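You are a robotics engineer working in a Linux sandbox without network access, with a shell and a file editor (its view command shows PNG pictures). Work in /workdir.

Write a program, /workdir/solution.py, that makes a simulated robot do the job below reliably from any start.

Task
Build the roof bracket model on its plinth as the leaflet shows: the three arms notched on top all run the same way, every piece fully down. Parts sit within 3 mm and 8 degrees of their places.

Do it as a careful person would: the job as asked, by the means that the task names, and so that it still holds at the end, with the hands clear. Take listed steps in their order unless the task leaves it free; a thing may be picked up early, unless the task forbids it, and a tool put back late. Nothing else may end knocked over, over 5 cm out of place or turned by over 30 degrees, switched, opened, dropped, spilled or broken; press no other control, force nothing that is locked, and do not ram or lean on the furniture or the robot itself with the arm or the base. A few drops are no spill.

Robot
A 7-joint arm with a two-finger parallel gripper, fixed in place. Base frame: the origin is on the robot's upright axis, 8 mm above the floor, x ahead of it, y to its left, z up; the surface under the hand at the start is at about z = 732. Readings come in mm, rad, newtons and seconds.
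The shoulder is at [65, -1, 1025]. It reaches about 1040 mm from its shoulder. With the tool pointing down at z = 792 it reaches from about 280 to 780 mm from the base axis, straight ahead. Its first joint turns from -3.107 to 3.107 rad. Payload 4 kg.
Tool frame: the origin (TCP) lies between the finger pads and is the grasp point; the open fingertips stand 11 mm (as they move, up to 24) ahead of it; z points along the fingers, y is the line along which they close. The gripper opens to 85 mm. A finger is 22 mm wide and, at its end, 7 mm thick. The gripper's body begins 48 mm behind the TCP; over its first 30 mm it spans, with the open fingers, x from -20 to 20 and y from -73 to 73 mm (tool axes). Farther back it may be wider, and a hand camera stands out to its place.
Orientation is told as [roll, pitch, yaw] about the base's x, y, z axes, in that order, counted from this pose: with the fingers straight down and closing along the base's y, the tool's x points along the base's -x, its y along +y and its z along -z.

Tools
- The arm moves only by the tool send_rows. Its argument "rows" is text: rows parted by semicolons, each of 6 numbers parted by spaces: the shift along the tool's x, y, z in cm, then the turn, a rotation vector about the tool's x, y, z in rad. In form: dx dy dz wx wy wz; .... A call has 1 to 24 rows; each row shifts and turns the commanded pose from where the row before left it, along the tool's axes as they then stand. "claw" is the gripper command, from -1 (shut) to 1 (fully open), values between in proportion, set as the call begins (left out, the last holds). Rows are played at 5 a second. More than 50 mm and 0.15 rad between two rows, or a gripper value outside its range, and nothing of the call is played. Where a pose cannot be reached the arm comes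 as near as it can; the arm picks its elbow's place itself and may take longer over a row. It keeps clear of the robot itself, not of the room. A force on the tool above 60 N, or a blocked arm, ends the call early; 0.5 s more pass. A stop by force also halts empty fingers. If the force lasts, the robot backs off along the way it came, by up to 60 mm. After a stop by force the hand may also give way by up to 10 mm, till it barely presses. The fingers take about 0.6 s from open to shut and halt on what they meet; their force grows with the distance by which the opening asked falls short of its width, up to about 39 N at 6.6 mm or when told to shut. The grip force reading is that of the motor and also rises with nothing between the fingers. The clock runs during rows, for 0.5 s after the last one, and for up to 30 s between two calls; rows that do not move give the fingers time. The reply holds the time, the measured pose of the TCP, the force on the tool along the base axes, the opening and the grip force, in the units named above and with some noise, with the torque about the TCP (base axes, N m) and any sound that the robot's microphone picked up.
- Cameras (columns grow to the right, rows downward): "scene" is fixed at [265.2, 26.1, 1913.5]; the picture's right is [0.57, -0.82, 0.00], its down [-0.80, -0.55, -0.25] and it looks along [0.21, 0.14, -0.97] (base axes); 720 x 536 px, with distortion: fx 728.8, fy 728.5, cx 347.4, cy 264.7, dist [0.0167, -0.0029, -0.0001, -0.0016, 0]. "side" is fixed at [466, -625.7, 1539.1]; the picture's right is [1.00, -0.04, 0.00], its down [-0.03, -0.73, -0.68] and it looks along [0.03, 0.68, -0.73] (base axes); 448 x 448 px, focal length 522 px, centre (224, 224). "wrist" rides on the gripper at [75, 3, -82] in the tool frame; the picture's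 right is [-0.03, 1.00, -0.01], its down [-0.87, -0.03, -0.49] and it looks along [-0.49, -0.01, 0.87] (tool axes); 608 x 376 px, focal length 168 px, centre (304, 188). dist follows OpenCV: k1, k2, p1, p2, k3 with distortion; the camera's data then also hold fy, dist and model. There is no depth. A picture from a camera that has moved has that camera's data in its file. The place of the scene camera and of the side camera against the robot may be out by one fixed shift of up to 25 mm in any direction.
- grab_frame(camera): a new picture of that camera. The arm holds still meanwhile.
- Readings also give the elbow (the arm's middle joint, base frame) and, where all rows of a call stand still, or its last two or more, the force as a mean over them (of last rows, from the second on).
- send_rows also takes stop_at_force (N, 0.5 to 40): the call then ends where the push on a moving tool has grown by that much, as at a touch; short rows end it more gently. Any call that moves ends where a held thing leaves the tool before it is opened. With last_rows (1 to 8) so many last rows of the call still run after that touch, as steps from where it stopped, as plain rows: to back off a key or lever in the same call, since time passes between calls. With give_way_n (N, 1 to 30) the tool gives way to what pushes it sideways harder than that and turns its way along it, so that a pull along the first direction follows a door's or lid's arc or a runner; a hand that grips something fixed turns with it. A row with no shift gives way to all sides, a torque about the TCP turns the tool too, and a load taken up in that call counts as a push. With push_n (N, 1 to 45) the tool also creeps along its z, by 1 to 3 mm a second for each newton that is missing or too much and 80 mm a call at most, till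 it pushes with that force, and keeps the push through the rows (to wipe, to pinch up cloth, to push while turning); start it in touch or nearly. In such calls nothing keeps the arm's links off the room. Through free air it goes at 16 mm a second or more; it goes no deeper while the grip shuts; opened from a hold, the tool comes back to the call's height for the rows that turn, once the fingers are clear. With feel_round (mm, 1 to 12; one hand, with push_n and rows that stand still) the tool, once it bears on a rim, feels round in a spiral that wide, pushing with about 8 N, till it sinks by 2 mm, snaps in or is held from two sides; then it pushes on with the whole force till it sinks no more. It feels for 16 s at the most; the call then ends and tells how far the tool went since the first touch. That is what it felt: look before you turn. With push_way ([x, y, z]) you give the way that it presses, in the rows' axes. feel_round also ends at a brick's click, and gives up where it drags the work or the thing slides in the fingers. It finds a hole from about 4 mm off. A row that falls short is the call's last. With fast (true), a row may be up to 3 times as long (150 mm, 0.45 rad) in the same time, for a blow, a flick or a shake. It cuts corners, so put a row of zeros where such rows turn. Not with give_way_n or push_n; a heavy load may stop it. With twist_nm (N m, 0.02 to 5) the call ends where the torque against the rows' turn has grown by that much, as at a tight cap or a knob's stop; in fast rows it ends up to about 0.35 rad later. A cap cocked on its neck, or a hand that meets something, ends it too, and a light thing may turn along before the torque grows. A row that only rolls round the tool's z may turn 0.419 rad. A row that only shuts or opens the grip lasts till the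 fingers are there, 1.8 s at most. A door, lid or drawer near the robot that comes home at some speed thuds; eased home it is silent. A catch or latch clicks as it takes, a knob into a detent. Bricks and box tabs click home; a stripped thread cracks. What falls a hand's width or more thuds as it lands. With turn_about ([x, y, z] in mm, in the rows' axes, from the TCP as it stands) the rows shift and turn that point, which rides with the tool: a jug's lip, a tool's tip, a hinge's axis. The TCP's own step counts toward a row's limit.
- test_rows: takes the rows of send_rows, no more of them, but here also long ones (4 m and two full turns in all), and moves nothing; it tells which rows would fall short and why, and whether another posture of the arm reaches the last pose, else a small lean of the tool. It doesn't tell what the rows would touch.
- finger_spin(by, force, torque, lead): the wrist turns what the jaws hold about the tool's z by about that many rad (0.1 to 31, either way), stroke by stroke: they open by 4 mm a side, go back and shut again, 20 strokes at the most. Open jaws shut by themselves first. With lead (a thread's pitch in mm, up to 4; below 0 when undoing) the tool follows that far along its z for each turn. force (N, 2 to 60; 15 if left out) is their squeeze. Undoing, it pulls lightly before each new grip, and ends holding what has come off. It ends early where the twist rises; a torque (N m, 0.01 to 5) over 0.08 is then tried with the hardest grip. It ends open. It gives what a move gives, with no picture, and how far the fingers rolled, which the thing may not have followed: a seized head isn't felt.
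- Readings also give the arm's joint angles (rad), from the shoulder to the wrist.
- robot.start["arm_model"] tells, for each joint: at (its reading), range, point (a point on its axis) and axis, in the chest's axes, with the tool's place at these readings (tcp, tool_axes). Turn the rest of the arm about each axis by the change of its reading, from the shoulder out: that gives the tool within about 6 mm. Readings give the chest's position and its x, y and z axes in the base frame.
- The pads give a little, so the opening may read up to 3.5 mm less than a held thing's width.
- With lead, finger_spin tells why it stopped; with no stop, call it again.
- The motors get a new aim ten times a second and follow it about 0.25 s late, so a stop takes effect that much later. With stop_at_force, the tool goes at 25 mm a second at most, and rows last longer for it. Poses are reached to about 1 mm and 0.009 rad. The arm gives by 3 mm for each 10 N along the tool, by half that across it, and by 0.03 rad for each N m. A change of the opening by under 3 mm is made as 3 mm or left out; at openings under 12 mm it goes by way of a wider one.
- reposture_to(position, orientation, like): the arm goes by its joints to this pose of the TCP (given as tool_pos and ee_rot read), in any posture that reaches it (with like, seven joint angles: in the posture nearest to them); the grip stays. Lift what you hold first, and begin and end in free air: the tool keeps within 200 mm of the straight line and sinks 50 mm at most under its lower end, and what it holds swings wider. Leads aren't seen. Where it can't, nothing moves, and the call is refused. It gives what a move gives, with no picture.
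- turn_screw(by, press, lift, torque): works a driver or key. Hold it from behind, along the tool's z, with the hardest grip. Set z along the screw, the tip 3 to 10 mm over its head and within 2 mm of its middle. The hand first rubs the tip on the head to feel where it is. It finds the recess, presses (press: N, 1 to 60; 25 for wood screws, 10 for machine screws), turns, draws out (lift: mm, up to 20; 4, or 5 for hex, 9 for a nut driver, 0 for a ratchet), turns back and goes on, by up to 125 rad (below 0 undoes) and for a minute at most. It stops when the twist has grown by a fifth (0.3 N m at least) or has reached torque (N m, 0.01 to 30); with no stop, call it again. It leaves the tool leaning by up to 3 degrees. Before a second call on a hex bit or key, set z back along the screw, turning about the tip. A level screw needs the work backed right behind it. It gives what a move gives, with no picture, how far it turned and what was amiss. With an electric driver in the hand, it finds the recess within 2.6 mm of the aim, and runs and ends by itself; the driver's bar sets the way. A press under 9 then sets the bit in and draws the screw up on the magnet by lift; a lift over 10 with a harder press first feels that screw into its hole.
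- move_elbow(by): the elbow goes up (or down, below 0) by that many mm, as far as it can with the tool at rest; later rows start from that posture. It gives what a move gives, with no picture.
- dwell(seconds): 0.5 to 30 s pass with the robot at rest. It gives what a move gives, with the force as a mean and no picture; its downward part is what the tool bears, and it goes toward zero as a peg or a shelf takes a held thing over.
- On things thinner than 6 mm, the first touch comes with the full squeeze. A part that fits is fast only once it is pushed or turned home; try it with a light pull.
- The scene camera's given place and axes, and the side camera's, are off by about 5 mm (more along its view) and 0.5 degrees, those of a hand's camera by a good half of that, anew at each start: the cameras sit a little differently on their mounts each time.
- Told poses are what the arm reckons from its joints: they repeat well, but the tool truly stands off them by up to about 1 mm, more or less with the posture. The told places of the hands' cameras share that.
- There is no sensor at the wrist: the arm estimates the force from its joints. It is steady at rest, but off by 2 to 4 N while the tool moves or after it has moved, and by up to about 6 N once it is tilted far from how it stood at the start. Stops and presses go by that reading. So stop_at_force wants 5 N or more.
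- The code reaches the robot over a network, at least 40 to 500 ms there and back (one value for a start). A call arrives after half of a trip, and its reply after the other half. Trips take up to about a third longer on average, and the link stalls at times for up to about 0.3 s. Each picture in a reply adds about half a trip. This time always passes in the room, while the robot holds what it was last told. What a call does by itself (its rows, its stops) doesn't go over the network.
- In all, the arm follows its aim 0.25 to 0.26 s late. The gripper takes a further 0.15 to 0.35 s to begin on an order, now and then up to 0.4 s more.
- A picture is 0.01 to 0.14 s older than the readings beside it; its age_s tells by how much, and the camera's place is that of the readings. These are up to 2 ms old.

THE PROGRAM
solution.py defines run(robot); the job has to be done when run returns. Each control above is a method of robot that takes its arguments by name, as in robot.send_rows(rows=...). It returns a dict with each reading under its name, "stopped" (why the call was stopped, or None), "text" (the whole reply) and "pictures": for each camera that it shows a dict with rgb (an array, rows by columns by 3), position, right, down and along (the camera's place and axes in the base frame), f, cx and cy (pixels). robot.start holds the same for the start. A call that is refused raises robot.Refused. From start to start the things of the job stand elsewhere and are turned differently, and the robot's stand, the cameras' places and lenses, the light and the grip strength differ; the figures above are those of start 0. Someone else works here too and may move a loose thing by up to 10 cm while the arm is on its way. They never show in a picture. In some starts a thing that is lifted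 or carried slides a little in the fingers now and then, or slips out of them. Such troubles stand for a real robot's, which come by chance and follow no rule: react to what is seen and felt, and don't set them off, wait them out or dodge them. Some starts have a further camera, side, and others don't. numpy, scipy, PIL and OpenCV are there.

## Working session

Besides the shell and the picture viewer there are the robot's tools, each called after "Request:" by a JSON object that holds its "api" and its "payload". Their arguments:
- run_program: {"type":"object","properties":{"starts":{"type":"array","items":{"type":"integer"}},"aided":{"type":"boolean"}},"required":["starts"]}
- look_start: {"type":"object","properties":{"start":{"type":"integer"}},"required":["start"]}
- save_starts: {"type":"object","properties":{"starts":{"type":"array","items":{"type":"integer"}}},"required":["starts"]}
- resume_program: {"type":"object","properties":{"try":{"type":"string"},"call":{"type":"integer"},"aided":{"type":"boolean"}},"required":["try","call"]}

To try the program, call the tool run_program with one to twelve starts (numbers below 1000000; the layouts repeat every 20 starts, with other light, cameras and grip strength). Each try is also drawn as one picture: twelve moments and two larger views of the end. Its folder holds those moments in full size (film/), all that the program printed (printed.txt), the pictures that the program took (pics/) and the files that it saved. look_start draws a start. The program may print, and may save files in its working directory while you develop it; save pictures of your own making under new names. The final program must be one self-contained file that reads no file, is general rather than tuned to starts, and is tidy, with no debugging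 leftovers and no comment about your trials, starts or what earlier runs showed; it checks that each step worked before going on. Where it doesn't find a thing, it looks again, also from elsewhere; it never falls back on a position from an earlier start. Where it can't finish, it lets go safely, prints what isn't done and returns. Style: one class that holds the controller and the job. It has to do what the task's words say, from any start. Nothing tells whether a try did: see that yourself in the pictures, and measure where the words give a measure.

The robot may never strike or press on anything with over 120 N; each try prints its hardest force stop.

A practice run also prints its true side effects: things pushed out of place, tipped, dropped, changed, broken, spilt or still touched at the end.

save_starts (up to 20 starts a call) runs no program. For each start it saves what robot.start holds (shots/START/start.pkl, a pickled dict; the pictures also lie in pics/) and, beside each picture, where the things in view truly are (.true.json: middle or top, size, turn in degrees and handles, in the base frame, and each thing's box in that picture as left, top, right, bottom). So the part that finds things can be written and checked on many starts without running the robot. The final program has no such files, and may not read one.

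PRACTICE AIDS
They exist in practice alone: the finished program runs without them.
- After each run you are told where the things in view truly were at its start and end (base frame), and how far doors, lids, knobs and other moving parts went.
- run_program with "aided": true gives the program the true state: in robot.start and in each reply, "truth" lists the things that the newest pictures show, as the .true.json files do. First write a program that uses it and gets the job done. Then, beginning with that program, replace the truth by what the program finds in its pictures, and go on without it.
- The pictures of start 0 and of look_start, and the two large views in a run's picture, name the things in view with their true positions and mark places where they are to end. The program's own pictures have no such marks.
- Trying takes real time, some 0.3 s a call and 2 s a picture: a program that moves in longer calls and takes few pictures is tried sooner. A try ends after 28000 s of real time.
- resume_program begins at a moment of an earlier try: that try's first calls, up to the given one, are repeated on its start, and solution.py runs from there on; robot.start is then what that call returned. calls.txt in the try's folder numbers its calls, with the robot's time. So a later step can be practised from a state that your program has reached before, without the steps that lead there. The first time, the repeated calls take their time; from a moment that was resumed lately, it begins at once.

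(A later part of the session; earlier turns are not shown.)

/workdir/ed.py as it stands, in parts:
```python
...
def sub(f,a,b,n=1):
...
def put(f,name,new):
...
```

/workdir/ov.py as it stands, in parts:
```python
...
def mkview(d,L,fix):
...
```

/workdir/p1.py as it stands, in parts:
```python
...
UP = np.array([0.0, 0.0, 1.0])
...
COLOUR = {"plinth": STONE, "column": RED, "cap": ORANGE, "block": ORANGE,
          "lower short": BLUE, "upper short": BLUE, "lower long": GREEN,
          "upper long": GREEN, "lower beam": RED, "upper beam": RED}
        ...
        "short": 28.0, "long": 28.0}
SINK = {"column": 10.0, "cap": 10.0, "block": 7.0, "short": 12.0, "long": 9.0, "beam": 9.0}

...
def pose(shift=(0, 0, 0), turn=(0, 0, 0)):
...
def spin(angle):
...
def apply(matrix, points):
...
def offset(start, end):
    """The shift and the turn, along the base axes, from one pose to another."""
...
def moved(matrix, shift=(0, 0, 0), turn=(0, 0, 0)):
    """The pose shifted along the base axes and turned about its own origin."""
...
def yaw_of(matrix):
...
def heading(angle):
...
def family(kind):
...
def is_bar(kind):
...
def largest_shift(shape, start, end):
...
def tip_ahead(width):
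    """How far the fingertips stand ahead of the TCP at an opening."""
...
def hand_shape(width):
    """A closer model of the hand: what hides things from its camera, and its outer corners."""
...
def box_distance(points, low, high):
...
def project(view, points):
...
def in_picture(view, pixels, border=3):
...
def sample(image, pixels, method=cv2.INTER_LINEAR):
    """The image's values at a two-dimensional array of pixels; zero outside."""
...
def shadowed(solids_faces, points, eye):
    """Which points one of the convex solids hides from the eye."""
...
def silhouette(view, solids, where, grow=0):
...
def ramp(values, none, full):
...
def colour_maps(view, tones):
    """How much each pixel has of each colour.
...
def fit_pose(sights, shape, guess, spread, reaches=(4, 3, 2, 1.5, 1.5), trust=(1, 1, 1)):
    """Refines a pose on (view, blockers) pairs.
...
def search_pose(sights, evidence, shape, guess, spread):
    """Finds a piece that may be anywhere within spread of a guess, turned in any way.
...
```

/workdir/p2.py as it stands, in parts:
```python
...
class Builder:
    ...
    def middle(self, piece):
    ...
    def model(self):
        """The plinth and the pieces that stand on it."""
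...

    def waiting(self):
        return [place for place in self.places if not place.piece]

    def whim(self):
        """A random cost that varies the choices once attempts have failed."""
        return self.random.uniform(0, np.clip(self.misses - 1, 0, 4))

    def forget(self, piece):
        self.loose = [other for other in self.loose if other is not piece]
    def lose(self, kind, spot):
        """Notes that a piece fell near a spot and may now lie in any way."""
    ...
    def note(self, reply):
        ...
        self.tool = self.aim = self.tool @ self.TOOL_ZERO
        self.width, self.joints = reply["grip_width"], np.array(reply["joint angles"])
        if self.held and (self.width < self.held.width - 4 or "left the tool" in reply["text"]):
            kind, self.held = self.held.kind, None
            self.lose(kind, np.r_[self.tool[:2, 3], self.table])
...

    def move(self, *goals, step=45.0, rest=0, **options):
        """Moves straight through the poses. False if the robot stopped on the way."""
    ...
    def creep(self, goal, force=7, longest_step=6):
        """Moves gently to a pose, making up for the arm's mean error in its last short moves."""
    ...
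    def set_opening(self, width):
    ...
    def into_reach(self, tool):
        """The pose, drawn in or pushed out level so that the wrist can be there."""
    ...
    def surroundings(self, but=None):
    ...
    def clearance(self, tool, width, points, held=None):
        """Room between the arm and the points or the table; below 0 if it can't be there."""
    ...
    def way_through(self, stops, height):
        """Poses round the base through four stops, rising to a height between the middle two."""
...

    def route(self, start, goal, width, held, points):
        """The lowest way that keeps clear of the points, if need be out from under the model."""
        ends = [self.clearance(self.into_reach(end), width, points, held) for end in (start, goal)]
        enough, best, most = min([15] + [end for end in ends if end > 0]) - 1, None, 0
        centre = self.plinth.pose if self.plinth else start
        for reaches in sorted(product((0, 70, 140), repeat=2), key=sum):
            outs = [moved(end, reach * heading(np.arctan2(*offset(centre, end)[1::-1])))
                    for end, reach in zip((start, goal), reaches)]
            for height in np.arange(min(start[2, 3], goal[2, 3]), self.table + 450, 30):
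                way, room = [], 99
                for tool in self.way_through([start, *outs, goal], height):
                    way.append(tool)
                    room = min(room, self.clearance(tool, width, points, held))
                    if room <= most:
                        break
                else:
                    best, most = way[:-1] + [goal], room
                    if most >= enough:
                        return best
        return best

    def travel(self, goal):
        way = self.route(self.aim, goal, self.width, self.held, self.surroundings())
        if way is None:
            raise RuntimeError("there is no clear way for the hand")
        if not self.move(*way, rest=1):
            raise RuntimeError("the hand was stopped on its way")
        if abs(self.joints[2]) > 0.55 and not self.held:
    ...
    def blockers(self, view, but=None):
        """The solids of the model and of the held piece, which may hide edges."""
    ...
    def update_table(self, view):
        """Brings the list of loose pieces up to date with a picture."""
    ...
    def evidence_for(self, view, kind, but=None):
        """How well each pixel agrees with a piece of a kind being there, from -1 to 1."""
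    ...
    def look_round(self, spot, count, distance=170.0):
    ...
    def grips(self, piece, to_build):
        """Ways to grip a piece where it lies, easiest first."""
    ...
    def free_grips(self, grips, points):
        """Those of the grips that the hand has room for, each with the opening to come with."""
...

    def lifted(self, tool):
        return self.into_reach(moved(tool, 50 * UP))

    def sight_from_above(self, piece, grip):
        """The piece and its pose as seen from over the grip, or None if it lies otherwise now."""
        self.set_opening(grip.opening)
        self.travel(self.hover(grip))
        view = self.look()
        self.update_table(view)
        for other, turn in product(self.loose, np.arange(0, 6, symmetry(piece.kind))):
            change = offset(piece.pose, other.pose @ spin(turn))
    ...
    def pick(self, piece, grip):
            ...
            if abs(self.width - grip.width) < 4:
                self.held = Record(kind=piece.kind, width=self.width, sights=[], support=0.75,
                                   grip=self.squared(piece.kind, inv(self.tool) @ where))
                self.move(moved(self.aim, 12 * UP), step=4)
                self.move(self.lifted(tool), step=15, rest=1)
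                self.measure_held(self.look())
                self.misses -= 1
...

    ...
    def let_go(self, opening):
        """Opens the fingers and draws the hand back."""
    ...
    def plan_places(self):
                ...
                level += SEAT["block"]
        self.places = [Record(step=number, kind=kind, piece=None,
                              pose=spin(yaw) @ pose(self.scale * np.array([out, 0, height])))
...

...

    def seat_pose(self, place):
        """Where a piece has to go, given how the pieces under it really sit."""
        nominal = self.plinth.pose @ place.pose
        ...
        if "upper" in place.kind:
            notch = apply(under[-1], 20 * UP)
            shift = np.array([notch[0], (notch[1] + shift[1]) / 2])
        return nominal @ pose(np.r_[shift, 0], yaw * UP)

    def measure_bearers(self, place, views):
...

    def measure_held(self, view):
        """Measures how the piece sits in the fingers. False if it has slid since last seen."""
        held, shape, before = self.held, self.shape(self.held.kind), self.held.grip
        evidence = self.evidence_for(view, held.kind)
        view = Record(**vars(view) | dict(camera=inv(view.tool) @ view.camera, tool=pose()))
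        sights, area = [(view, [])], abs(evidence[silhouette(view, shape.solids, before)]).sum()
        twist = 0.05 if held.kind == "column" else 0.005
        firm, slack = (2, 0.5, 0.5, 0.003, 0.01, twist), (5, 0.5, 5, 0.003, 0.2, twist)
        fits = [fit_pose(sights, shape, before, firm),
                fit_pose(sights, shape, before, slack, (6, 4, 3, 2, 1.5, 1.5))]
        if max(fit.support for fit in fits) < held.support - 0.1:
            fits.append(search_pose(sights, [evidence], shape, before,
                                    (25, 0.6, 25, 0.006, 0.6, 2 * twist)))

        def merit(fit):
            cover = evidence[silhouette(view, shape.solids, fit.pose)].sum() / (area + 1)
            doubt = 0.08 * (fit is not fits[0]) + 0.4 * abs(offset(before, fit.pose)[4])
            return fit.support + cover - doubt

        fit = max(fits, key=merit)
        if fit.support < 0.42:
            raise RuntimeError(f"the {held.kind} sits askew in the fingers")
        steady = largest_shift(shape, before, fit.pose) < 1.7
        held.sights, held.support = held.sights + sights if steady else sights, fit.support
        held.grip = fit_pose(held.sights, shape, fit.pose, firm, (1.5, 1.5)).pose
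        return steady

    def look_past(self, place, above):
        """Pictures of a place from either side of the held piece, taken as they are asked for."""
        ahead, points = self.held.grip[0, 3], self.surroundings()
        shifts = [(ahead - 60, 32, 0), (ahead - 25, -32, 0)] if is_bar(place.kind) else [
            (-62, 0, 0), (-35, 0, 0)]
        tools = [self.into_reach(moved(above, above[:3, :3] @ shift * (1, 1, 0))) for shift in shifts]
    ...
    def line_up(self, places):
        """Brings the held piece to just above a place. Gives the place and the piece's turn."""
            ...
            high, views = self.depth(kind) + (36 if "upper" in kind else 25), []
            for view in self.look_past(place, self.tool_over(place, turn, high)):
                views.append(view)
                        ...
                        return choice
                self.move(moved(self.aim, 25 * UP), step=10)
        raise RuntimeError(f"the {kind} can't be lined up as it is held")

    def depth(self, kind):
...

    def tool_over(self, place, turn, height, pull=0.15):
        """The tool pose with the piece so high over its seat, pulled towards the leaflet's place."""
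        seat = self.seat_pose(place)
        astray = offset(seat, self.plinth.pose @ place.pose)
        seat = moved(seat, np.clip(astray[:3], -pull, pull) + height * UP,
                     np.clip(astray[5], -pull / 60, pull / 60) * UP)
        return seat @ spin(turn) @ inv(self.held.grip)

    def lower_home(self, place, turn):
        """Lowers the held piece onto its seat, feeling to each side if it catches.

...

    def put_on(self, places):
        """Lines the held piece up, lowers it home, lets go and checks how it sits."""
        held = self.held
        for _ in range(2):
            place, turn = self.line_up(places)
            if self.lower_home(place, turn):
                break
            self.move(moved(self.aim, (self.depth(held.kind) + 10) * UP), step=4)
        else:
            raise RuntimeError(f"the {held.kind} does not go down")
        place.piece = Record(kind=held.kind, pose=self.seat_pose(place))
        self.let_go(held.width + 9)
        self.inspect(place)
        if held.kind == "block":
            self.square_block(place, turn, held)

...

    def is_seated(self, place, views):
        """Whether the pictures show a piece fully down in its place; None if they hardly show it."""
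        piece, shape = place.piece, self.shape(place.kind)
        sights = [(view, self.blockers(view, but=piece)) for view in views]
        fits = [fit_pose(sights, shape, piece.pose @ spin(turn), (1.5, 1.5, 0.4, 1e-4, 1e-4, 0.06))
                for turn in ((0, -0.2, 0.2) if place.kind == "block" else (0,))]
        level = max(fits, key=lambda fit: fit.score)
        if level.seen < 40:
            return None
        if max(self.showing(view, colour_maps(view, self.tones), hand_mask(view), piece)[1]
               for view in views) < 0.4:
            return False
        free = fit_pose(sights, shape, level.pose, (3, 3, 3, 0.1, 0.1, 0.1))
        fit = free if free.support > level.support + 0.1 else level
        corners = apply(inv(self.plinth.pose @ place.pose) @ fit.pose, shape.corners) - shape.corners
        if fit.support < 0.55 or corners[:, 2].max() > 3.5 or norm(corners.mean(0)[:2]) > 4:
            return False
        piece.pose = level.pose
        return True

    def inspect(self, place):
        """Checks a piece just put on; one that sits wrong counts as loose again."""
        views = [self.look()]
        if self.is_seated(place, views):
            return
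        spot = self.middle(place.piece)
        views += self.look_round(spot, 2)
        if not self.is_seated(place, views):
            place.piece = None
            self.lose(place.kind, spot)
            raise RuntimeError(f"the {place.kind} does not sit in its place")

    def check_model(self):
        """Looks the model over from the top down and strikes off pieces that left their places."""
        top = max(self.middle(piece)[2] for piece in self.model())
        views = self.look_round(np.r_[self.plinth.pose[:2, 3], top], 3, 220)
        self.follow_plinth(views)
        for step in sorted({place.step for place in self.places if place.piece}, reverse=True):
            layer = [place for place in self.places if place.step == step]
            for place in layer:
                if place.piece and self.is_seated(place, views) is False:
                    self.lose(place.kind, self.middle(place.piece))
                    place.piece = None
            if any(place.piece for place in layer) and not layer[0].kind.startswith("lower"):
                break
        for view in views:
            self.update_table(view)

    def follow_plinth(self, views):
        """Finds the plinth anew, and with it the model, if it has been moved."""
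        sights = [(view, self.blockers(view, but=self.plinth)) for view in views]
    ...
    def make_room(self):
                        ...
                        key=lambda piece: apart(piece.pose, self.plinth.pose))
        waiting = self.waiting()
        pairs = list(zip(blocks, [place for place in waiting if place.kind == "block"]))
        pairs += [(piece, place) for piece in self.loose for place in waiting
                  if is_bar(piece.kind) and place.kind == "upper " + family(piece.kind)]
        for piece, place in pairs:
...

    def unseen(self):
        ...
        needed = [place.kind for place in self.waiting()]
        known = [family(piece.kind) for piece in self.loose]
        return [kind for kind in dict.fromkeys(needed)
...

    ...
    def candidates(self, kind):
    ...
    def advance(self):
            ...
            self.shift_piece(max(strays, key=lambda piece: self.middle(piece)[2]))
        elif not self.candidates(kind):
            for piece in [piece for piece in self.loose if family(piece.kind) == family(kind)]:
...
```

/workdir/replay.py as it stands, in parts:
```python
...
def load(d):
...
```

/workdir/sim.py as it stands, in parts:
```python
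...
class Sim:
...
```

```bash
cd /workdir && cat gap.py | head -30; python3 gap.py 016 020 | cut -c1-150 | head -70
```

```text
# python3 gap.py RUN... : believed lateral offsets of bars in block slots on the way down
from ov import *
import glob
Z=np.diag([-1.0,1,-1,1])
def toolof(r):return pose(r['tool_pos'],Rotation.from_euler('xyz',r['ee_rot']).as_rotvec())@Z
for run in sorted(sum([glob.glob(f'runs/{p}*') for p in sys.argv[1:]],[])):
    run=run[5:];d,rec=load(run)
    for L in rec['looks']:
        if L['who'][-1]!='line_up':continue
        H=L['before']['held'];k=H['kind']
        if not is_bar(k) or 'short' in k:continue
        S=L['after'];c=L['call'];out=[];sc=S['scale']
        bl=[p['pose'] for p in S['model'] if p['kind']=='block'][-4:]
        for n,kw,r in rec['calls'][c:c+4]:
            if isinstance(r,str) or 'tool_pos' not in r or 'stop_at_force' not in kw:break
            B=toolof(r)@H['grip'];rel=sorted([inv(B)@p for p in bl],key=lambda m:m[0,3]);
            if H['grip'][0,0]<0:rel=rel[::-1]
            ys=[apply(m,[(-15.7*sc,0,21.5*sc),(15.7*sc,0,21.5*sc)]) for m in (rel[3],rel[0])]
            out.append((np.round([y[:,2].mean() for y in ys],1).tolist(),np.round(np.concatenate([y[np.argsort(y[:,0]),1] for y in ys]),2).tolist(),r['wrist_force'][2],bool(r['stopped'])))
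        if len(out)>=3:print(run,c,k.ljust(10),'tilt%3.0f'%(180-np.degrees(tilt_of(L['tool']))),out[1][1],'|',*out[2][:3],'CAUGHT' if len(out)<4 or out[3][0][0]<5 else '')
016_start1 309 lower long tilt  5 [-0.58, -0.85, -0.72, -1.4] | [4.5, 4.3] [-0.46, -0.73, -0.6, -1.28] 1.9 
016_start1 333 upper long tilt  1 [-0.13, -0.4, 0.19, 0.15] | [4.5, 4.3] [-0.2, -0.47, 0.11, 0.08] -0.1 
016_start1 486 lower beam tilt  0 [0.11, 0.02, -0.41, -0.76] | [4.4, 4.8] [0.37, 0.28, -0.15, -0.5] -0.6 
016_start1 510 upper beam tilt  1 [0.85, 0.63, 0.2, 0.07] | [3.9, 3.7] [0.87, 0.65, 0.22, 0.09] -0.2 
016_start2 507 lower long tilt  1 [0.41, 0.0, 0.23, -0.5] | [3.7, 3.0] [0.49, 0.09, 0.31, -0.41] 1.0 
016_start2 531 upper long tilt  0 [-0.03, 0.53, 0.12, -0.35] | [4.4, 4.1] [-0.74, -0.19, -0.59, -1.06] 1.1 
016_start2 672 lower beam tilt  0 [-0.42, -0.61, -0.37, -0.56] | [4.5, 4.1] [-0.43, -0.62, -0.38, -0.57] -0.4 
016_start2 702 upper beam tilt  0 [-0.5, -1.16, 0.2, -0.01] | [4.5, 4.6] [-0.47, -1.07, -0.12, -0.26] 1.6 
016_start4 296 lower long tilt  0 [0.24, 0.24, 0.43, 0.91] | [4.3, 4.2] [-0.6, -0.59, -0.41, 0.07] 0.2 
016_start4 322 upper long tilt  0 [-0.34, -0.03, -0.1, -0.37] | [2.9, 3.2] [-0.83, -0.52, -0.59, -0.86] 1.3 
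016_start4 456 lower beam tilt  0 [0.33, -0.05, 0.93, 0.43] | [4.5, 4.6] [0.02, -0.36, 0.62, 0.12] 0.8 
016_start4 481 upper beam tilt  0 [-0.23, -0.15, -1.3, -0.79] | [3.0, 3.6] [0.06, 0.08, -0.72, -0.26] 1.6 
020_start10 303 lower long tilt  1 [-0.06, -0.09, -0.56, -0.28] | [4.4, 3.4] [-0.32, -0.35, -0.81, -0.53] 1.5 
020_start10 330 upper long tilt  0 [0.29, 0.2, 0.12, -0.15] | [4.6, 5.8] [-0.16, -0.25, -0.32, -0.6] 0.3 
020_start10 526 lower beam tilt 16 [-0.4, 0.52, 0.08, -0.18] | [4.1, 5.0] [-0.49, 0.42, -0.01, -0.27] 0.0 
020_start11 341 lower long tilt  1 [-0.27, -0.24, -0.01, -0.03] | [4.9, 5.1] [-0.16, -0.14, 0.09, 0.07] 1.2 
020_start11 368 upper long tilt  0 [0.13, -0.42, 0.1, 0.34] | [4.6, 4.2] [0.29, -0.26, 0.26, 0.5] -0.7 
020_start11 532 lower beam tilt  1 [0.75, 0.47, 1.68, 1.53] | [4.0, 3.3] [0.68, 0.39, 1.61, 1.46] 0.7 
020_start11 559 upper beam tilt  0 [0.34, 0.72, 0.84, 0.73] | [4.9, 5.8] [0.07, 0.46, 0.58, 0.47] 0.6 
020_start3 280 lower long tilt  1 [-0.83, -0.31, -0.58, -0.6] | [3.5, 2.8] [-1.01, -0.23, -1.59, -1.34] -0.6 
020_start3 308 upper long tilt  8 [0.36, -0.24, -0.4, 0.16] | [4.2, 3.8] [0.47, -0.14, -0.31, 0.23] -0.6 
020_start3 461 lower beam tilt 16 [-0.02, -0.27, 0.62, 0.62] | [4.1, 4.2] [0.1, -0.16, 0.73, 0.74] -1.2 
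020_start3 519 upper beam tilt 10 [-0.28, -0.29, 0.16, 0.46] | [2.9, 1.0] [0.06, 0.24, -0.54, -0.04] 2.6 CAUGHT
020_start5 301 lower long tilt  1 [0.41, 0.29, -0.13, 0.48] | [4.6, 4.2] [0.38, 0.26, -0.16, 0.44] 0.6 
020_start5 329 upper long tilt  0 [-0.71, -0.77, -0.33, -0.46] | [4.9, 5.0] [-0.37, -0.44, 0.01, -0.13] -0.5 
020_start5 492 lower beam tilt  1 [-0.13, -0.1, -0.79, -0.72] | [4.9, 4.2] [-0.2, -0.17, -0.86, -0.79] -0.8 
020_start5 520 upper beam tilt  1 [0.41, 0.07, -0.06, 0.21] | [5.5, 4.7] [1.15, 0.82, 0.68, 0.96] 0.6 
020_start6 313 lower long tilt  0 [0.46, 0.23, -0.18, 0.0] | [4.6, 4.1] [0.24, -0.27, 0.48, 0.38] -0.3 
020_start6 340 upper long tilt  0 [-0.18, -0.43, 0.04, -0.13] | [5.2, 4.6] [-0.8, -1.06, -0.58, -0.76] -2.3 
020_start6 519 lower beam tilt  1 [-0.23, 0.11, -0.12, -0.1] | [4.0, 4.5] [-0.12, 0.22, -0.01, 0.01] -1.9 
020_start6 573 upper beam tilt  1 [0.35, 0.62, 1.4, 1.89] | [4.5, 4.6] [0.9, 0.88, 0.48, 0.68] -1.6 
020_start7 301 lower long tilt  1 [0.18, 0.33, -0.49, -0.3] | [4.1, 3.2] [0.55, 0.41, 0.79, 0.69] -0.3 
020_start7 337 upper long tilt  2 [-0.8, -0.08, -0.26, -0.27] | [4.7, 4.0] [-0.39, 0.37, 0.26, 0.28] -0.5 
020_start7 722 lower beam tilt  3 [-0.2, 0.37, -1.16, -1.19] | [3.9, 4.1] [-0.19, 0.38, -1.15, -1.18] 0.2 
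020_start7 751 upper beam tilt  0 [-1.54, -1.67, -1.19, -0.63] | [4.4, 4.9] [-1.21, -1.37, -1.03, -0.49] -0.7 
020_start8 281 lower long tilt  1 [-0.42, -0.32, -0.11, -0.26] | [4.3, 4.0] [-0.5, -0.4, -0.19, -0.34] 0.6 
020_start8 309 upper long tilt  7 [-0.14, -0.28, -0.02, 0.29] | [4.6, 4.5] [-0.33, -0.47, -0.22, 0.1] -0.6 
020_start8 487 lower beam tilt  2 [-0.57, -0.45, -0.43, -0.64] | [4.5, 3.4] [-0.77, -0.65, -0.63, -0.84] 0.6 
020_start8 514 upper beam tilt 17 [-1.29, -1.11, -0.62, -0.18] | [1.7, 3.4] [-1.53, -1.32, -0.98, -0.52] 4.2 CAUGHT
020_start9 301 lower long tilt  1 [0.07, 0.62, -0.06, 0.28] | [5.1, 3.7] [0.08, 0.64, -0.05, 0.29] 1.4 
020_start9 328 upper long tilt  1 [-0.95, -0.39, -1.09, -1.67] | [5.0, 4.5] [-0.79, -0.22, -0.92, -1.5] 1.7 
020_start9 582 lower beam tilt  0 [-0.09, 0.1, -0.82, -1.17] | [5.3, 4.9] [0.58, 0.77, -0.15, -0.49] 0.2 
020_start9 610 upper beam tilt 17 [-0.07, -0.06, -0.21, -1.15] | [4.4, 4.1] [0.17, 0.18, 0.03, -0.91] -0.1 
```

```bash
cd /workdir && python3 - <<'EOF'
from replay import *
d,rec=load('020_start8')
for c in (829,830,831,842,843,959,960):
    n,k,r=rec['calls'][c-1]
    if n=='send_rows':print(c,len(k['rows'].split(';')),r['tool_pos'],r['ee_rot'],r['joint angles'],[l for l in r['text'].split('\n') if 'reach' in l])
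EOF
python3 - <<'EOF'
import sys;sys.path.insert(0,'/workdir')
import os;os.chdir('/workdir')
from replay import *
import glob
for run in sorted(glob.glob('runs/020*')):
    d,rec=load(run);J=np.array([r['joint angles'] for n,k,r in rec['calls'] if not isinstance(r,str) and 'joint angles' in r]);print(run,J.min(0).round(1),J.max(0).round(1))
print(rec['start']['arm_model']['range'])
EOF
```

```text
830 24 [-140.6, 323.1, 855.5] [-0.08, 0.015, -2.433] [1.557, 0.531, -0.78, 2.066, 0.618, 0.691, -2.026] []
831 5 [-123.4, 246.2, 857.0] [-0.008, 0.004, -2.203] [1.386, 0.597, -1.152, 2.211, 0.785, 0.822, -2.115] ["out of reach, approached as far as the arm can: row 4 (row 4: the arm would meet the robot's body; short by 10.0 mm and 0.035 rad)"]
842 24 [-71.5, 258.8, 902.5] [0.003, 0.002, -1.653] [1.134, 0.391, -1.152, 2.18, 0.485, 0.857, -1.1] []
843 8 [-74.2, 254.5, 900.5] [0.002, 0.002, -1.619] [1.143, 0.394, -1.159, 2.189, 0.492, 0.85, -1.091] ["out of reach, approached as far as the arm can: row 1 (row 1: the arm would meet the robot's body; short by 12.0 mm and 0.087 rad)"]
959 24 [-136.0, 318.7, 856.1] [-0.04, -0.047, 2.843] [1.539, 0.534, -0.798, 2.065, 0.604, 0.714, -3.018] []
960 4 [-135.9, 315.4, 855.9] [-0.038, -0.045, 2.843] [1.541, 0.531, -0.798, 2.072, 0.6, 0.71, -3.019] ["out of reach, approached as far as the arm can: row 1 (row 1: the arm would meet the robot's body; short by 20.0 mm and 0.035 rad)"]Traceback (most recent call last):
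  File "<stdin>", line 6, in <module>
NameError: name 'np' is not defined
```

```bash
cd /workdir && python3 - <<'EOF'
from ov import *
import glob,json
for run in sorted(glob.glob('runs/020*')):
    d,rec=load(run);J=np.array([r['joint angles'] for n,k,r in rec['calls'] if not isinstance(r,str) and 'joint angles' in r]);print(run,J.min(0).round(1),J.max(0).round(1))
print(rec['start']['arm_model']['range'])
for s in range(20):
    T=json.load(open(f'shots/{s}/pics/000_scene.true.json'));T=T if isinstance(T,list) else T['things']
    P=np.array([t['centre'][:2] for t in T])-(60,0);b=np.arctan2(P[:,1],P[:,0]);r=norm(P,axis=1)
    print(s,f"pl {b[0]:.1f}/{r[0]:.0f} b {b.min():.1f}({r[b.argmin()]:.0f})..{b.max():.1f}({r[b.argmax()]:.0f}) r {r.min():.0f}({b[r.argmin()]:.1f})..{r.max():.0f}",end=' | ' if s%2==0 else '\n')
EOF
```

```text
runs/020_start10 [-0.5  0.2 -1.   0.4 -0.7  0.2 -2.4] [2.  1.4 0.9 2.2 1.  2.  2.4]
runs/020_start11 [-0.5  0.3 -0.9  0.5 -0.6  0.3 -2.3] [1.6 1.2 0.8 2.2 0.4 1.6 2.3]
runs/020_start3 [-1.2 -0.1 -0.9  0.5 -0.7  0.2 -2.4] [1.2 1.2 0.9 2.4 0.8 2.  2.4]
runs/020_start5 [ 0.   0.2 -0.6  0.5 -0.7  0.3 -2.1] [1.8 1.3 0.9 2.2 0.5 1.5 2.2]
runs/020_start6 [-0.3  0.2 -0.6  0.4 -0.6  0.4 -2.3] [1.5 1.3 0.8 2.2 0.5 1.5 2.3]
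runs/020_start7 [-0.5  0.2 -0.9  0.5 -0.9  0.3 -2.4] [1.7 1.5 1.  2.3 0.8 1.9 2.3]
runs/020_start8 [-0.5  0.  -1.8  0.4 -1.   0.4 -3. ] [1.8 1.3 1.8 2.5 1.1 2.  2.6]
runs/020_start9 [-1.1 -0.1 -0.6  0.4 -0.7  0.2 -2.3] [1.1 1.3 0.9 2.4 0.5 1.5 2.4]
[[-3.05433, 3.05433], [-2.19911, 2.19911], [-3.05433, 3.05433], [0.03491, 2.53073], [-3.05433, 3.05433], [-2.04204, 2.04204], [-3.05433, 3.05433]]
0 pl 0.4/453 b -0.2(650)..1.3(479) r 274(0.6)..832 | 1 pl -0.3/537 b -1.0(647)..0.7(590) r 361(0.7)..738
2 pl 0.1/416 b -0.8(649)..1.0(419) r 370(0.8)..817 | 3 pl 0.1/482 b -0.6(710)..1.1(533) r 307(0.0)..710
4 pl 0.6/443 b -0.5(644)..1.5(414) r 287(0.5)..645 | 5 pl 1.0/518 b 0.3(613)..1.8(550) r 327(0.6)..800
6 pl 0.8/508 b -0.1(766)..1.5(476) r 343(1.1)..781 | 7 pl 0.4/587 b -0.4(552)..1.2(642) r 293(0.6)..771
8 pl 0.8/487 b -0.0(458)..1.5(646) r 317(0.6)..758 | 9 pl -0.3/381 b -1.1(620)..0.9(537) r 273(0.3)..757
10 pl 0.9/502 b 0.1(763)..1.7(538) r 329(1.1)..763 | 11 pl 0.5/543 b -0.3(560)..1.5(547) r 356(0.5)..698
12 pl 0.5/546 b -0.9(457)..1.3(546) r 228(-0.2)..769 | 13 pl 0.0/533 b -0.6(673)..1.0(596) r 364(0.3)..772
14 pl 0.4/530 b -0.2(580)..1.4(647) r 325(0.3)..815 | 15 pl 0.8/611 b -0.0(732)..1.3(568) r 488(1.3)..807
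16 pl 0.5/517 b -0.2(550)..1.4(733) r 428(1.2)..805 | 17 pl 0.8/571 b 0.2(715)..1.6(694) r 430(1.2)..822
18 pl 0.6/534 b 0.1(737)..1.4(521) r 412(0.7)..848 | 19 pl 0.6/497 b -0.1(443)..1.5(569) r 295(0.4)..812
```

```bash
cd /workdir && python3 - <<'EOF'
from ed import *
f='p2.py'
put(f,'measure_held','''
    def measure_held(self, view):
        """Measures how the piece sits in the fingers. False if it has slid since last seen.

        The edges along the pads count little, since the light shifts them as a slide would.
        """
        held, shape = self.held, self.shape(self.held.kind)
        evidence = self.evidence_for(view, held.kind)
        view = Record(**vars(view) | dict(camera=inv(view.tool) @ view.camera, tool=pose()))
        sights, twist = [(view, [])], 0.05 if held.kind == "column" else 0.005
        area = abs(evidence[silhouette(view, shape.solids, held.grip)]).sum() + 1

        def merit(fit):
            return fit.support + evidence[silhouette(view, shape.solids, fit.pose)].sum() / area

        fit = max((fit_pose(sights, shape, moved(held.anchor, (ahead, 0, 0)),
                            (2, 0.5, 1.5, 0.003, 0.015, twist), (4, 3, 2, 2), (1, 0.1, 1))
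                   for ahead in (0, -2.5, 2.5)),
                  key=lambda fit: merit(fit) - 0.02 * largest_shift(shape, held.grip, fit.pose))
        if fit.support < held.support - 0.1:
            far = search_pose(sights, [evidence], shape, held.anchor,
                              (25, 0.6, 25, 0.006, 0.6, 2 * twist))
            if merit(far) > merit(fit) + 0.3:
                fit, held.anchor, held.changes = far, far.pose, []
        if fit.support < 0.3:
            raise RuntimeError(f"the {held.kind} sits askew in the fingers")
        steady = largest_shift(shape, held.grip, fit.pose) < 2 + shape.radius / 100
        held.changes = (held.changes if steady else []) + [offset(held.anchor, fit.pose)]
        held.grip = moved(held.anchor, *np.mean(held.changes, axis=0).reshape(2, 3))
        held.support = fit.support
        return steady
''')
sub(f,'''                self.held = Record(kind=piece.kind, width=self.width, sights=[], support=0.75,
                                   grip=self.squared(piece.kind, inv(self.tool) @ where))
''','''                hold = self.squared(piece.kind, inv(self.tool) @ where)
                self.held = Record(kind=piece.kind, width=self.width, grip=hold, anchor=hold,
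                                   changes=[], support=0.75)
''')
put(f,'route','''
    def route(self, start, goal, width, held, points):
        """The lowest way that keeps clear of the points, if need be out from under the model.

        It may be as tight as its ends are only where it is nearly straight over them.
        """
        ends = [(end, max(1, self.clearance(self.into_reach(end), width, points, held)))
                for end in (start, goal)]
        centre, best, most = self.plinth.pose if self.plinth else start, None, 0
        for reaches in sorted(product((0, 70, 140), repeat=2), key=sum):
            outs = [moved(end, reach * heading(np.arctan2(*offset(centre, end)[1::-1])))
                    for end, reach in zip((start, goal), reaches)]
            for height in np.arange(min(start[2, 3], goal[2, 3]), self.table + 450, 30):
                way, ease = [], 1
                for tool in self.way_through([start, *outs, goal], height):
                    way.append(tool)
                    wanted = min(15, *(room + 0.3 * norm(offset(end, tool) * (1, 1, 0, 99, 99, 99))
                                       for end, room in ends))
                    ease = min(ease, self.clearance(tool, width, points, held) / wanted)
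                    if ease <= most:
                        break
                else:
                    best, most = way[:-1] + [goal], ease
                    if ease > 0.85:
                        return best
        return best
''')
put(f,'settle','''
    def settle(self, goal, lever=0):
        """Comes down to a pose, anew from another side while the joints' friction leaves it off.

        The error counts as it is at a lever's length to either side of the TCP.
        """
        for attempt, tolerance in enumerate((0.35, 0.4, 0.45, 0.55)):
            if not self.creep(goal):
                return False
            error = offset(goal, self.tool)
            if norm(error[:2]) + lever * abs(error[5]) < tolerance + lever / 200:
                return True
            self.creep(moved(goal, 2 * UP if lever else 4 * UP + 2 * heading(2.4 * attempt)))
        return self.creep(goal)
''')
sub(f,'''    def seat_pose(self, place):
        """Where a piece has to go, given how the pieces under it really sit."""''','''    def seat_pose(self, place, height=0):
        """Where a piece has to pass at a height, given how the pieces under it really sit.

        An upper arm first finds its partner's notch and then draws it into line with the slots.
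        """''')
sub(f,'''            notch = apply(under[-1], 20 * UP)
            shift = np.array([notch[0], (notch[1] + shift[1]) / 2])
        return nominal @ pose(np.r_[shift, 0], yaw * UP)''','''            notch = apply(under[-1], 20 * UP)
            share = 0.5 if "short" in place.kind else 0.1 + 0.8 * ramp(height / self.scale, 10, 15)
            shift = np.array([notch[0], share * notch[1] + (1 - share) * shift[1]])
        return nominal @ pose(np.r_[shift, height], yaw * UP)''')
put(f,'tool_over','''
    def tool_over(self, place, turn, height, pull=0.15):
        """The tool pose with the piece so high over its seat, pulled towards the leaflet's place."""
        seat = self.seat_pose(place, height)
        astray = offset(seat, self.plinth.pose @ place.pose)
        seat = moved(seat, np.clip(astray[:3], -pull, pull) * (1, 1, 0),
                     np.clip(astray[5], -pull / 60, pull / 60) * UP)
        return seat @ spin(turn) @ inv(self.held.grip)
''')
put(f,'lower_home','''
    def feel_down(self, place, turn, height):
        """Lowers the held piece to a height, feeling to each side if it catches in the middle."""
        for ahead, aside in self.FEEL_SHIFTS:
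            shift = apply(spin(yaw_of(self.tool)), (ahead, aside, 0))
            self.creep(moved(self.tool_over(place, turn, self.depth(place.kind) + 1), shift))
            if self.creep(moved(self.tool_over(place, turn, height), shift), 7, 1.2):
                return True
            self.move(moved(self.aim, 2 * UP), step=1)
        return False

    def enter_blocks(self, place, turn, rim):
        """Dips an arm into its blocks' slots; they give way too easily for a stop by force."""
        if not self.settle(self.tool_over(place, turn, rim + 1.5), lever=80):
            return False
        free = self.push
        return (self.creep(self.tool_over(place, turn, rim - 3.5), 6, 1)
                and self.push < max(free, 0) + 2.8 + 0.4 * self.misses)

    def lower_home(self, place, turn):
        """Lowers the held piece onto its seat. False if it caught on the way.

        A push off the middle tips the model, so an arm is brought to just over its seat
        and a block halfway down its peg; their weight does the rest.
        """
        kind, rim = place.kind, self.scale * SINK[family(place.kind)]
        if not self.creep(self.tool_over(place, turn, self.depth(kind) + 3)):
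            return False
        if kind == "block":
            return (self.settle(self.tool_over(place, turn, rim + 0.3))
                    and self.creep(self.tool_over(place, turn, rim / 2 + 0.8), 5))
        if family(kind) in ("long", "beam"):
            entered = (("lower" in kind or self.feel_down(place, turn, rim + 1))
                       and self.enter_blocks(place, turn, rim))
        else:
            entered = self.feel_down(place, turn, rim - 4.5)
        if entered:
            height, force = (0.6, 5) if is_bar(kind) else (-4, 7)
            self.creep(self.tool_over(place, turn, height, pull=0.5), force, 1)
        return self.tool[2, 3] < self.tool_over(place, turn, 3)[2, 3]
''')
sub('p1.py','"long": 9.0, "beam": 9.0','"long": 8.5, "beam": 8.5')
sub(f,'''        self.width, self.joints = reply["grip_width"], np.array(reply["joint angles"])
''','''        self.width, self.joints = reply["grip_width"], np.array(reply["joint angles"])
        self.push = reply["wrist_force"][2]
''')
put(f,'put_on','''
    def put_on(self, places):
        """Lines the held piece up, lowers it home, lets go and checks how it sits."""
        held = self.held
        for _ in range(2):
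            place, turn = self.line_up(places)
            if self.lower_home(place, turn):
                place.piece = Record(kind=held.kind, pose=self.seat_pose(place))
                self.let_go(held.width + 9)
                self.inspect(place)
                return
            self.misses += 1
            self.rise()
        raise RuntimeError(f"the {held.kind} does not go down")
''')
sub(f,'''                self.move(moved(self.aim, 25 * UP), step=10)
        raise''','''                self.rise()
        raise''')
sub(f,'''                self.move(moved(self.aim, 12 * UP), step=4)
                self.move(self.lifted(tool), step=15, rest=1)
''','''                self.rise()
''')
put(f,'lifted','''
    def lifted(self, tool):
        return self.into_reach(moved(tool, 50 * UP))

    def rise(self):
        """Lifts the held piece straight up, slowly at first."""
        goal = self.lifted(self.aim)
        self.move(moved(self.aim, 15 * UP), step=4)
        self.move(goal, step=15, rest=1)
''')
put(f,'square_block','''
    def askew_blocks(self):
        """The places whose blocks have turned on their pegs and still lie open."""
        return [place for place in self.places
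                if place.kind == "block" and place.piece and not self.is_covered(place)
                and abs(offset(self.seat_pose(place), place.piece.pose)[5]) > place.play]

    def square_block(self, place):
        """Turns a block along its arm by closing the fingers on it."""
        place.play += 0.008
        seat = self.seat_pose(place)
        astray = offset(seat, place.piece.pose)
        squared = Record(kind="block", pose=moved(seat, np.r_[astray[:2] / 2, 2]))
        points = self.surroundings(but=place.piece)
        if grip := next(self.free_grips(self.grips(squared, True), points), None):
            self.set_opening(grip.width + 9)
            self.travel(moved(grip.tool, 30 * UP))
            if self.creep(moved(grip.tool, 6 * UP)) and self.settle(grip.tool):
                self.set_opening(grip.width - 1)
            self.let_go(grip.width + 9)
            self.inspect(place)

    def is_covered(self, place):
        """Whether a later piece of the model rests on the one at a place."""
        skin = apply(place.pose, self.shape(place.kind).skin)
        return any(box_distance(apply(inv(other.pose), skin), self.shape(other.kind).low,
                                self.shape(other.kind).high) < 1
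                   for other in self.places if other.piece and other.step > place.step)
''')
sub(f,"Record(step=number, kind=kind, piece=None,","Record(step=number, kind=kind, piece=None, play=0.033,")
put(f,'is_seated','''
    def is_seated(self, place, views):
        """Whether the pictures show a piece fully down in its place; None if they hardly show it."""
        piece, shape = place.piece, self.shape(place.kind)
        sights = [(view, self.blockers(view, but=piece)) for view in views]
        fits = [fit_pose(sights, shape, piece.pose @ spin(turn), (1.5, 1.5, 0.4, 1e-4, 1e-4, 0.06))
                for turn in ((0, -0.2, 0.2) if place.kind == "block" else (0,))]
        level = max(fits, key=lambda fit: fit.score)
        if level.seen < 40:
            return None
        if max(self.own_colour(view, blockers, piece) for view, blockers in sights) < 0.4:
            return False
        free = fit_pose(sights, shape, level.pose, (3, 3, 3, 0.1, 0.1, 0.1))
        fit = free if free.support > level.support + 0.1 else level
        astray = apply(inv(self.plinth.pose @ place.pose) @ fit.pose, shape.corners) - shape.corners
        if fit.support < 0.55 or astray[:, 2].max() > 3.5 or norm(astray.mean(0)[:2]) > 4:
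            return False
        piece.pose = level.pose
        return True

    def own_colour(self, view, blockers, piece):
        """How much of its colour a piece shows where nothing stands in front of it."""
        shape, eye = self.shape(piece.kind), view.camera[:3, 3]
        points = apply(piece.pose, np.vstack([solid.mean(0) + share * (solid - solid.mean(0))
                                              for solid in shape.solids for share in (0.3, 0.7)]))
        for faces, where in blockers + [(hand_shape(round(view.width)).faces, view.tool)]:
            points = points[~shadowed(faces, apply(inv(where), points), apply(inv(where), eye))]
        pixels = project(view, points)
        pixels = pixels[in_picture(view, pixels)]
        if len(pixels) < 4:
            return 0.0
        return sample(colour_maps(view, self.tones)[COLOUR[piece.kind]], pixels[None]).mean()
''')
put(f,'check_model','''
    def check_model(self):
        """Strikes off pieces that left their places, and counts those that fell into theirs."""
        top = max(self.middle(piece)[2] for piece in self.model())
        views = self.look_round(np.r_[self.plinth.pose[:2, 3], top], 3, 220)
        self.follow_plinth(views)
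        for place in reversed(self.places):
            if place.piece and not self.is_covered(place) and self.is_seated(place, views) is False:
                self.lose(place.kind, self.middle(place.piece))
                place.piece = None
        for place in self.next_places():
            if place.kind in self.unseen():
                place.piece = Record(kind=place.kind, pose=self.seat_pose(place))
                if not self.is_seated(place, views):
                    place.piece = None
        for view in views:
            self.update_table(view)
''')
put(f,'waiting','''
    def waiting(self):
        return [place for place in self.places if not place.piece]

    def next_places(self):
        waiting = self.waiting()
        return [place for place in waiting if place.step == waiting[0].step]
''')
sub(f,'''        waiting = self.waiting()
        places = [place for place in waiting if place.step == waiting[0].step]
        kind = places[0].kind
''','''        places = self.next_places()
        kind = places[0].kind
''')
sub(f,'''        elif not self.candidates(kind):''','''        elif askew := self.askew_blocks():
            self.square_block(askew[0])
        elif not self.candidates(kind):''')
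sub(f,"known = [family(piece.kind) for piece in self.loose]","known = [family(piece.kind) for piece in self.loose + [self.held] if piece]")
EOF
```

```text
(no output)
```

```bash
cd /workdir && cat > /tmp/h.py <<'EOF'
from ov import *
d,rec=load('020_start5');L=[L for L in rec['looks'] if L['who'][-1]=='sight_from_above'][3]
v=mkview(d,L,L['before']['fix']);sc=3;im=cv2.resize(np.clip(255*(v.rgb[...,::-1]/255.)**.6,0,255).astype(np.uint8),None,fx=sc,fy=sc,interpolation=cv2.INTER_CUBIC)
tip,h=tip_ahead(v.width),v.width/2
for s in(-1,1):
  for y,c in((0,(0,255,0)),(8,(0,255,255)),(15,(0,0,255)),(30,(255,0,255))):
    for z in range(0,51,10):
        u=((project(v,apply(v.tool,(11,s*(h+y),tip-z)))+.5)*sc).astype(int);cv2.circle(im,tuple(u.tolist()),2,c,-1)
cv2.imwrite('v/a.png',im[150*sc:376*sc,170*sc:440*sc]);print(v.width)
EOF
PYTHONPATH=. python3 /tmp/h.py
```

```text
Traceback (most recent call last):
  File "/tmp/h.py", line 1, in <module>
    from ov import *
  File "/workdir/ov.py", line 3, in <module>
    from replay import *
  File "/workdir/replay.py", line 2, in <module>
    import sys,pickle,cv2,glob
ModuleNotFoundError: No module named 'cv2'
```

View /workdir/v/a.png

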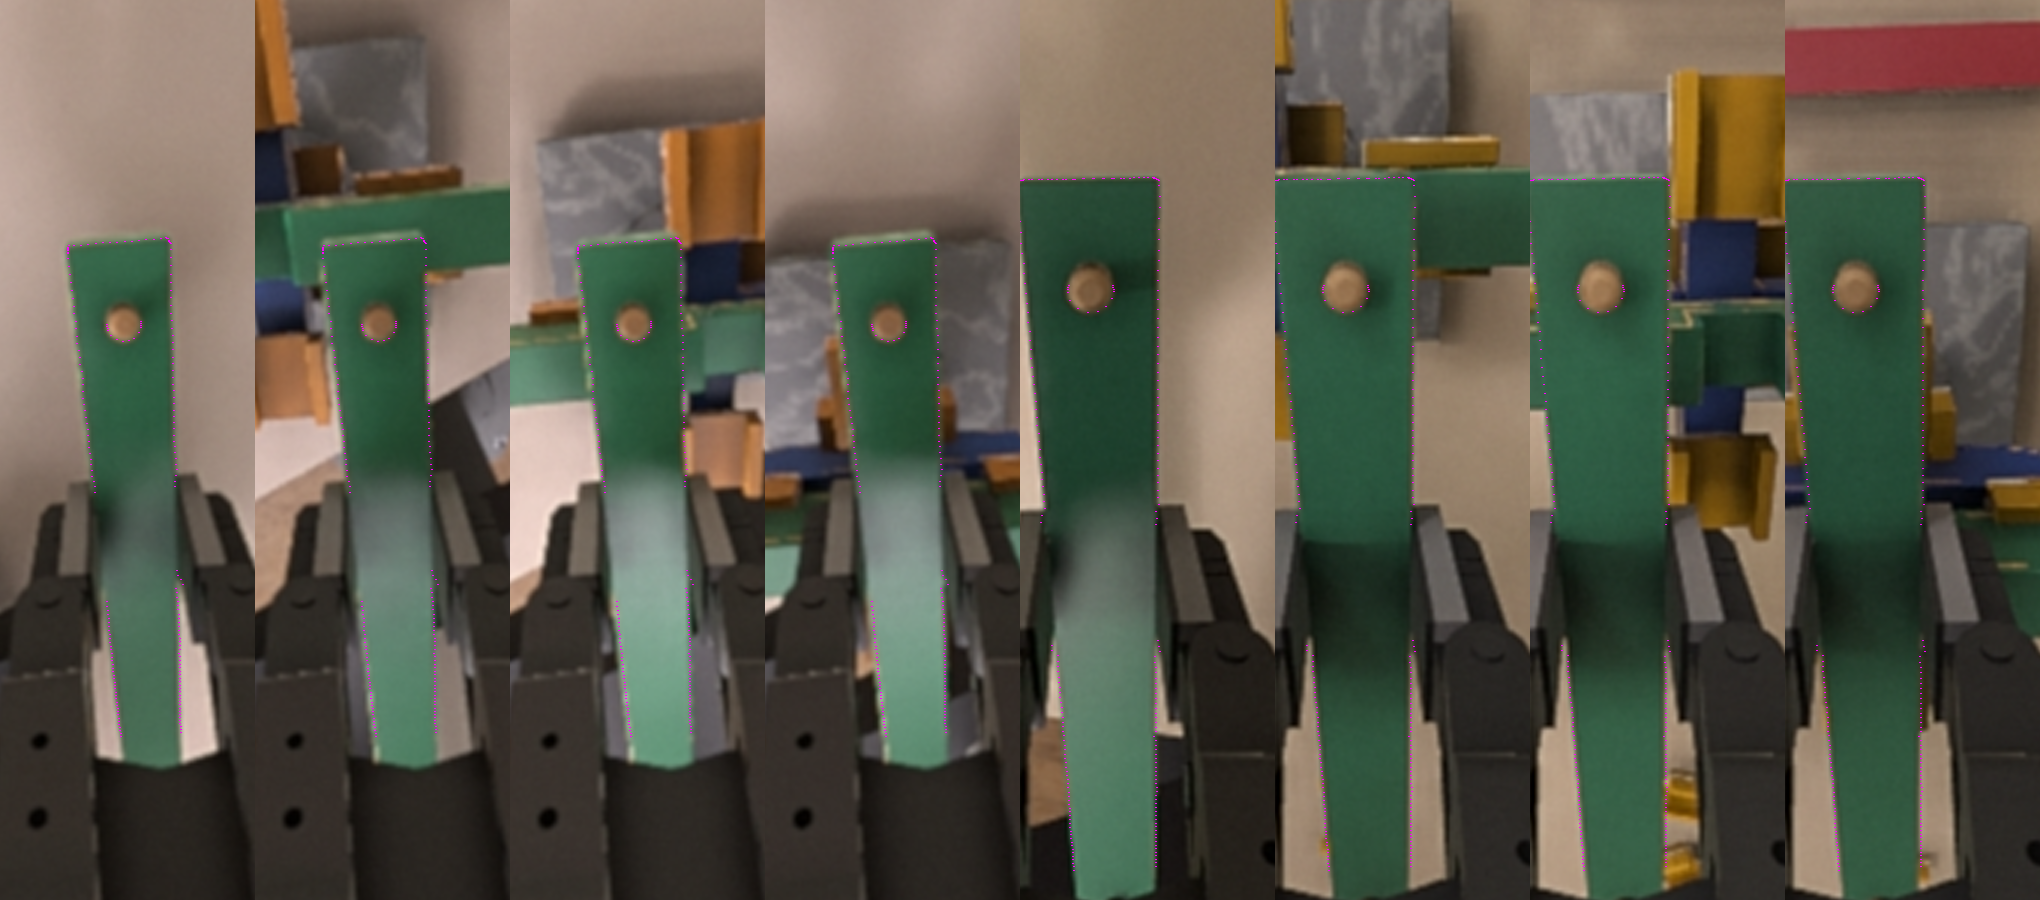

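```bash
cd /workdir && python3 - < /tmp/h.py
```

```text
38.1
```

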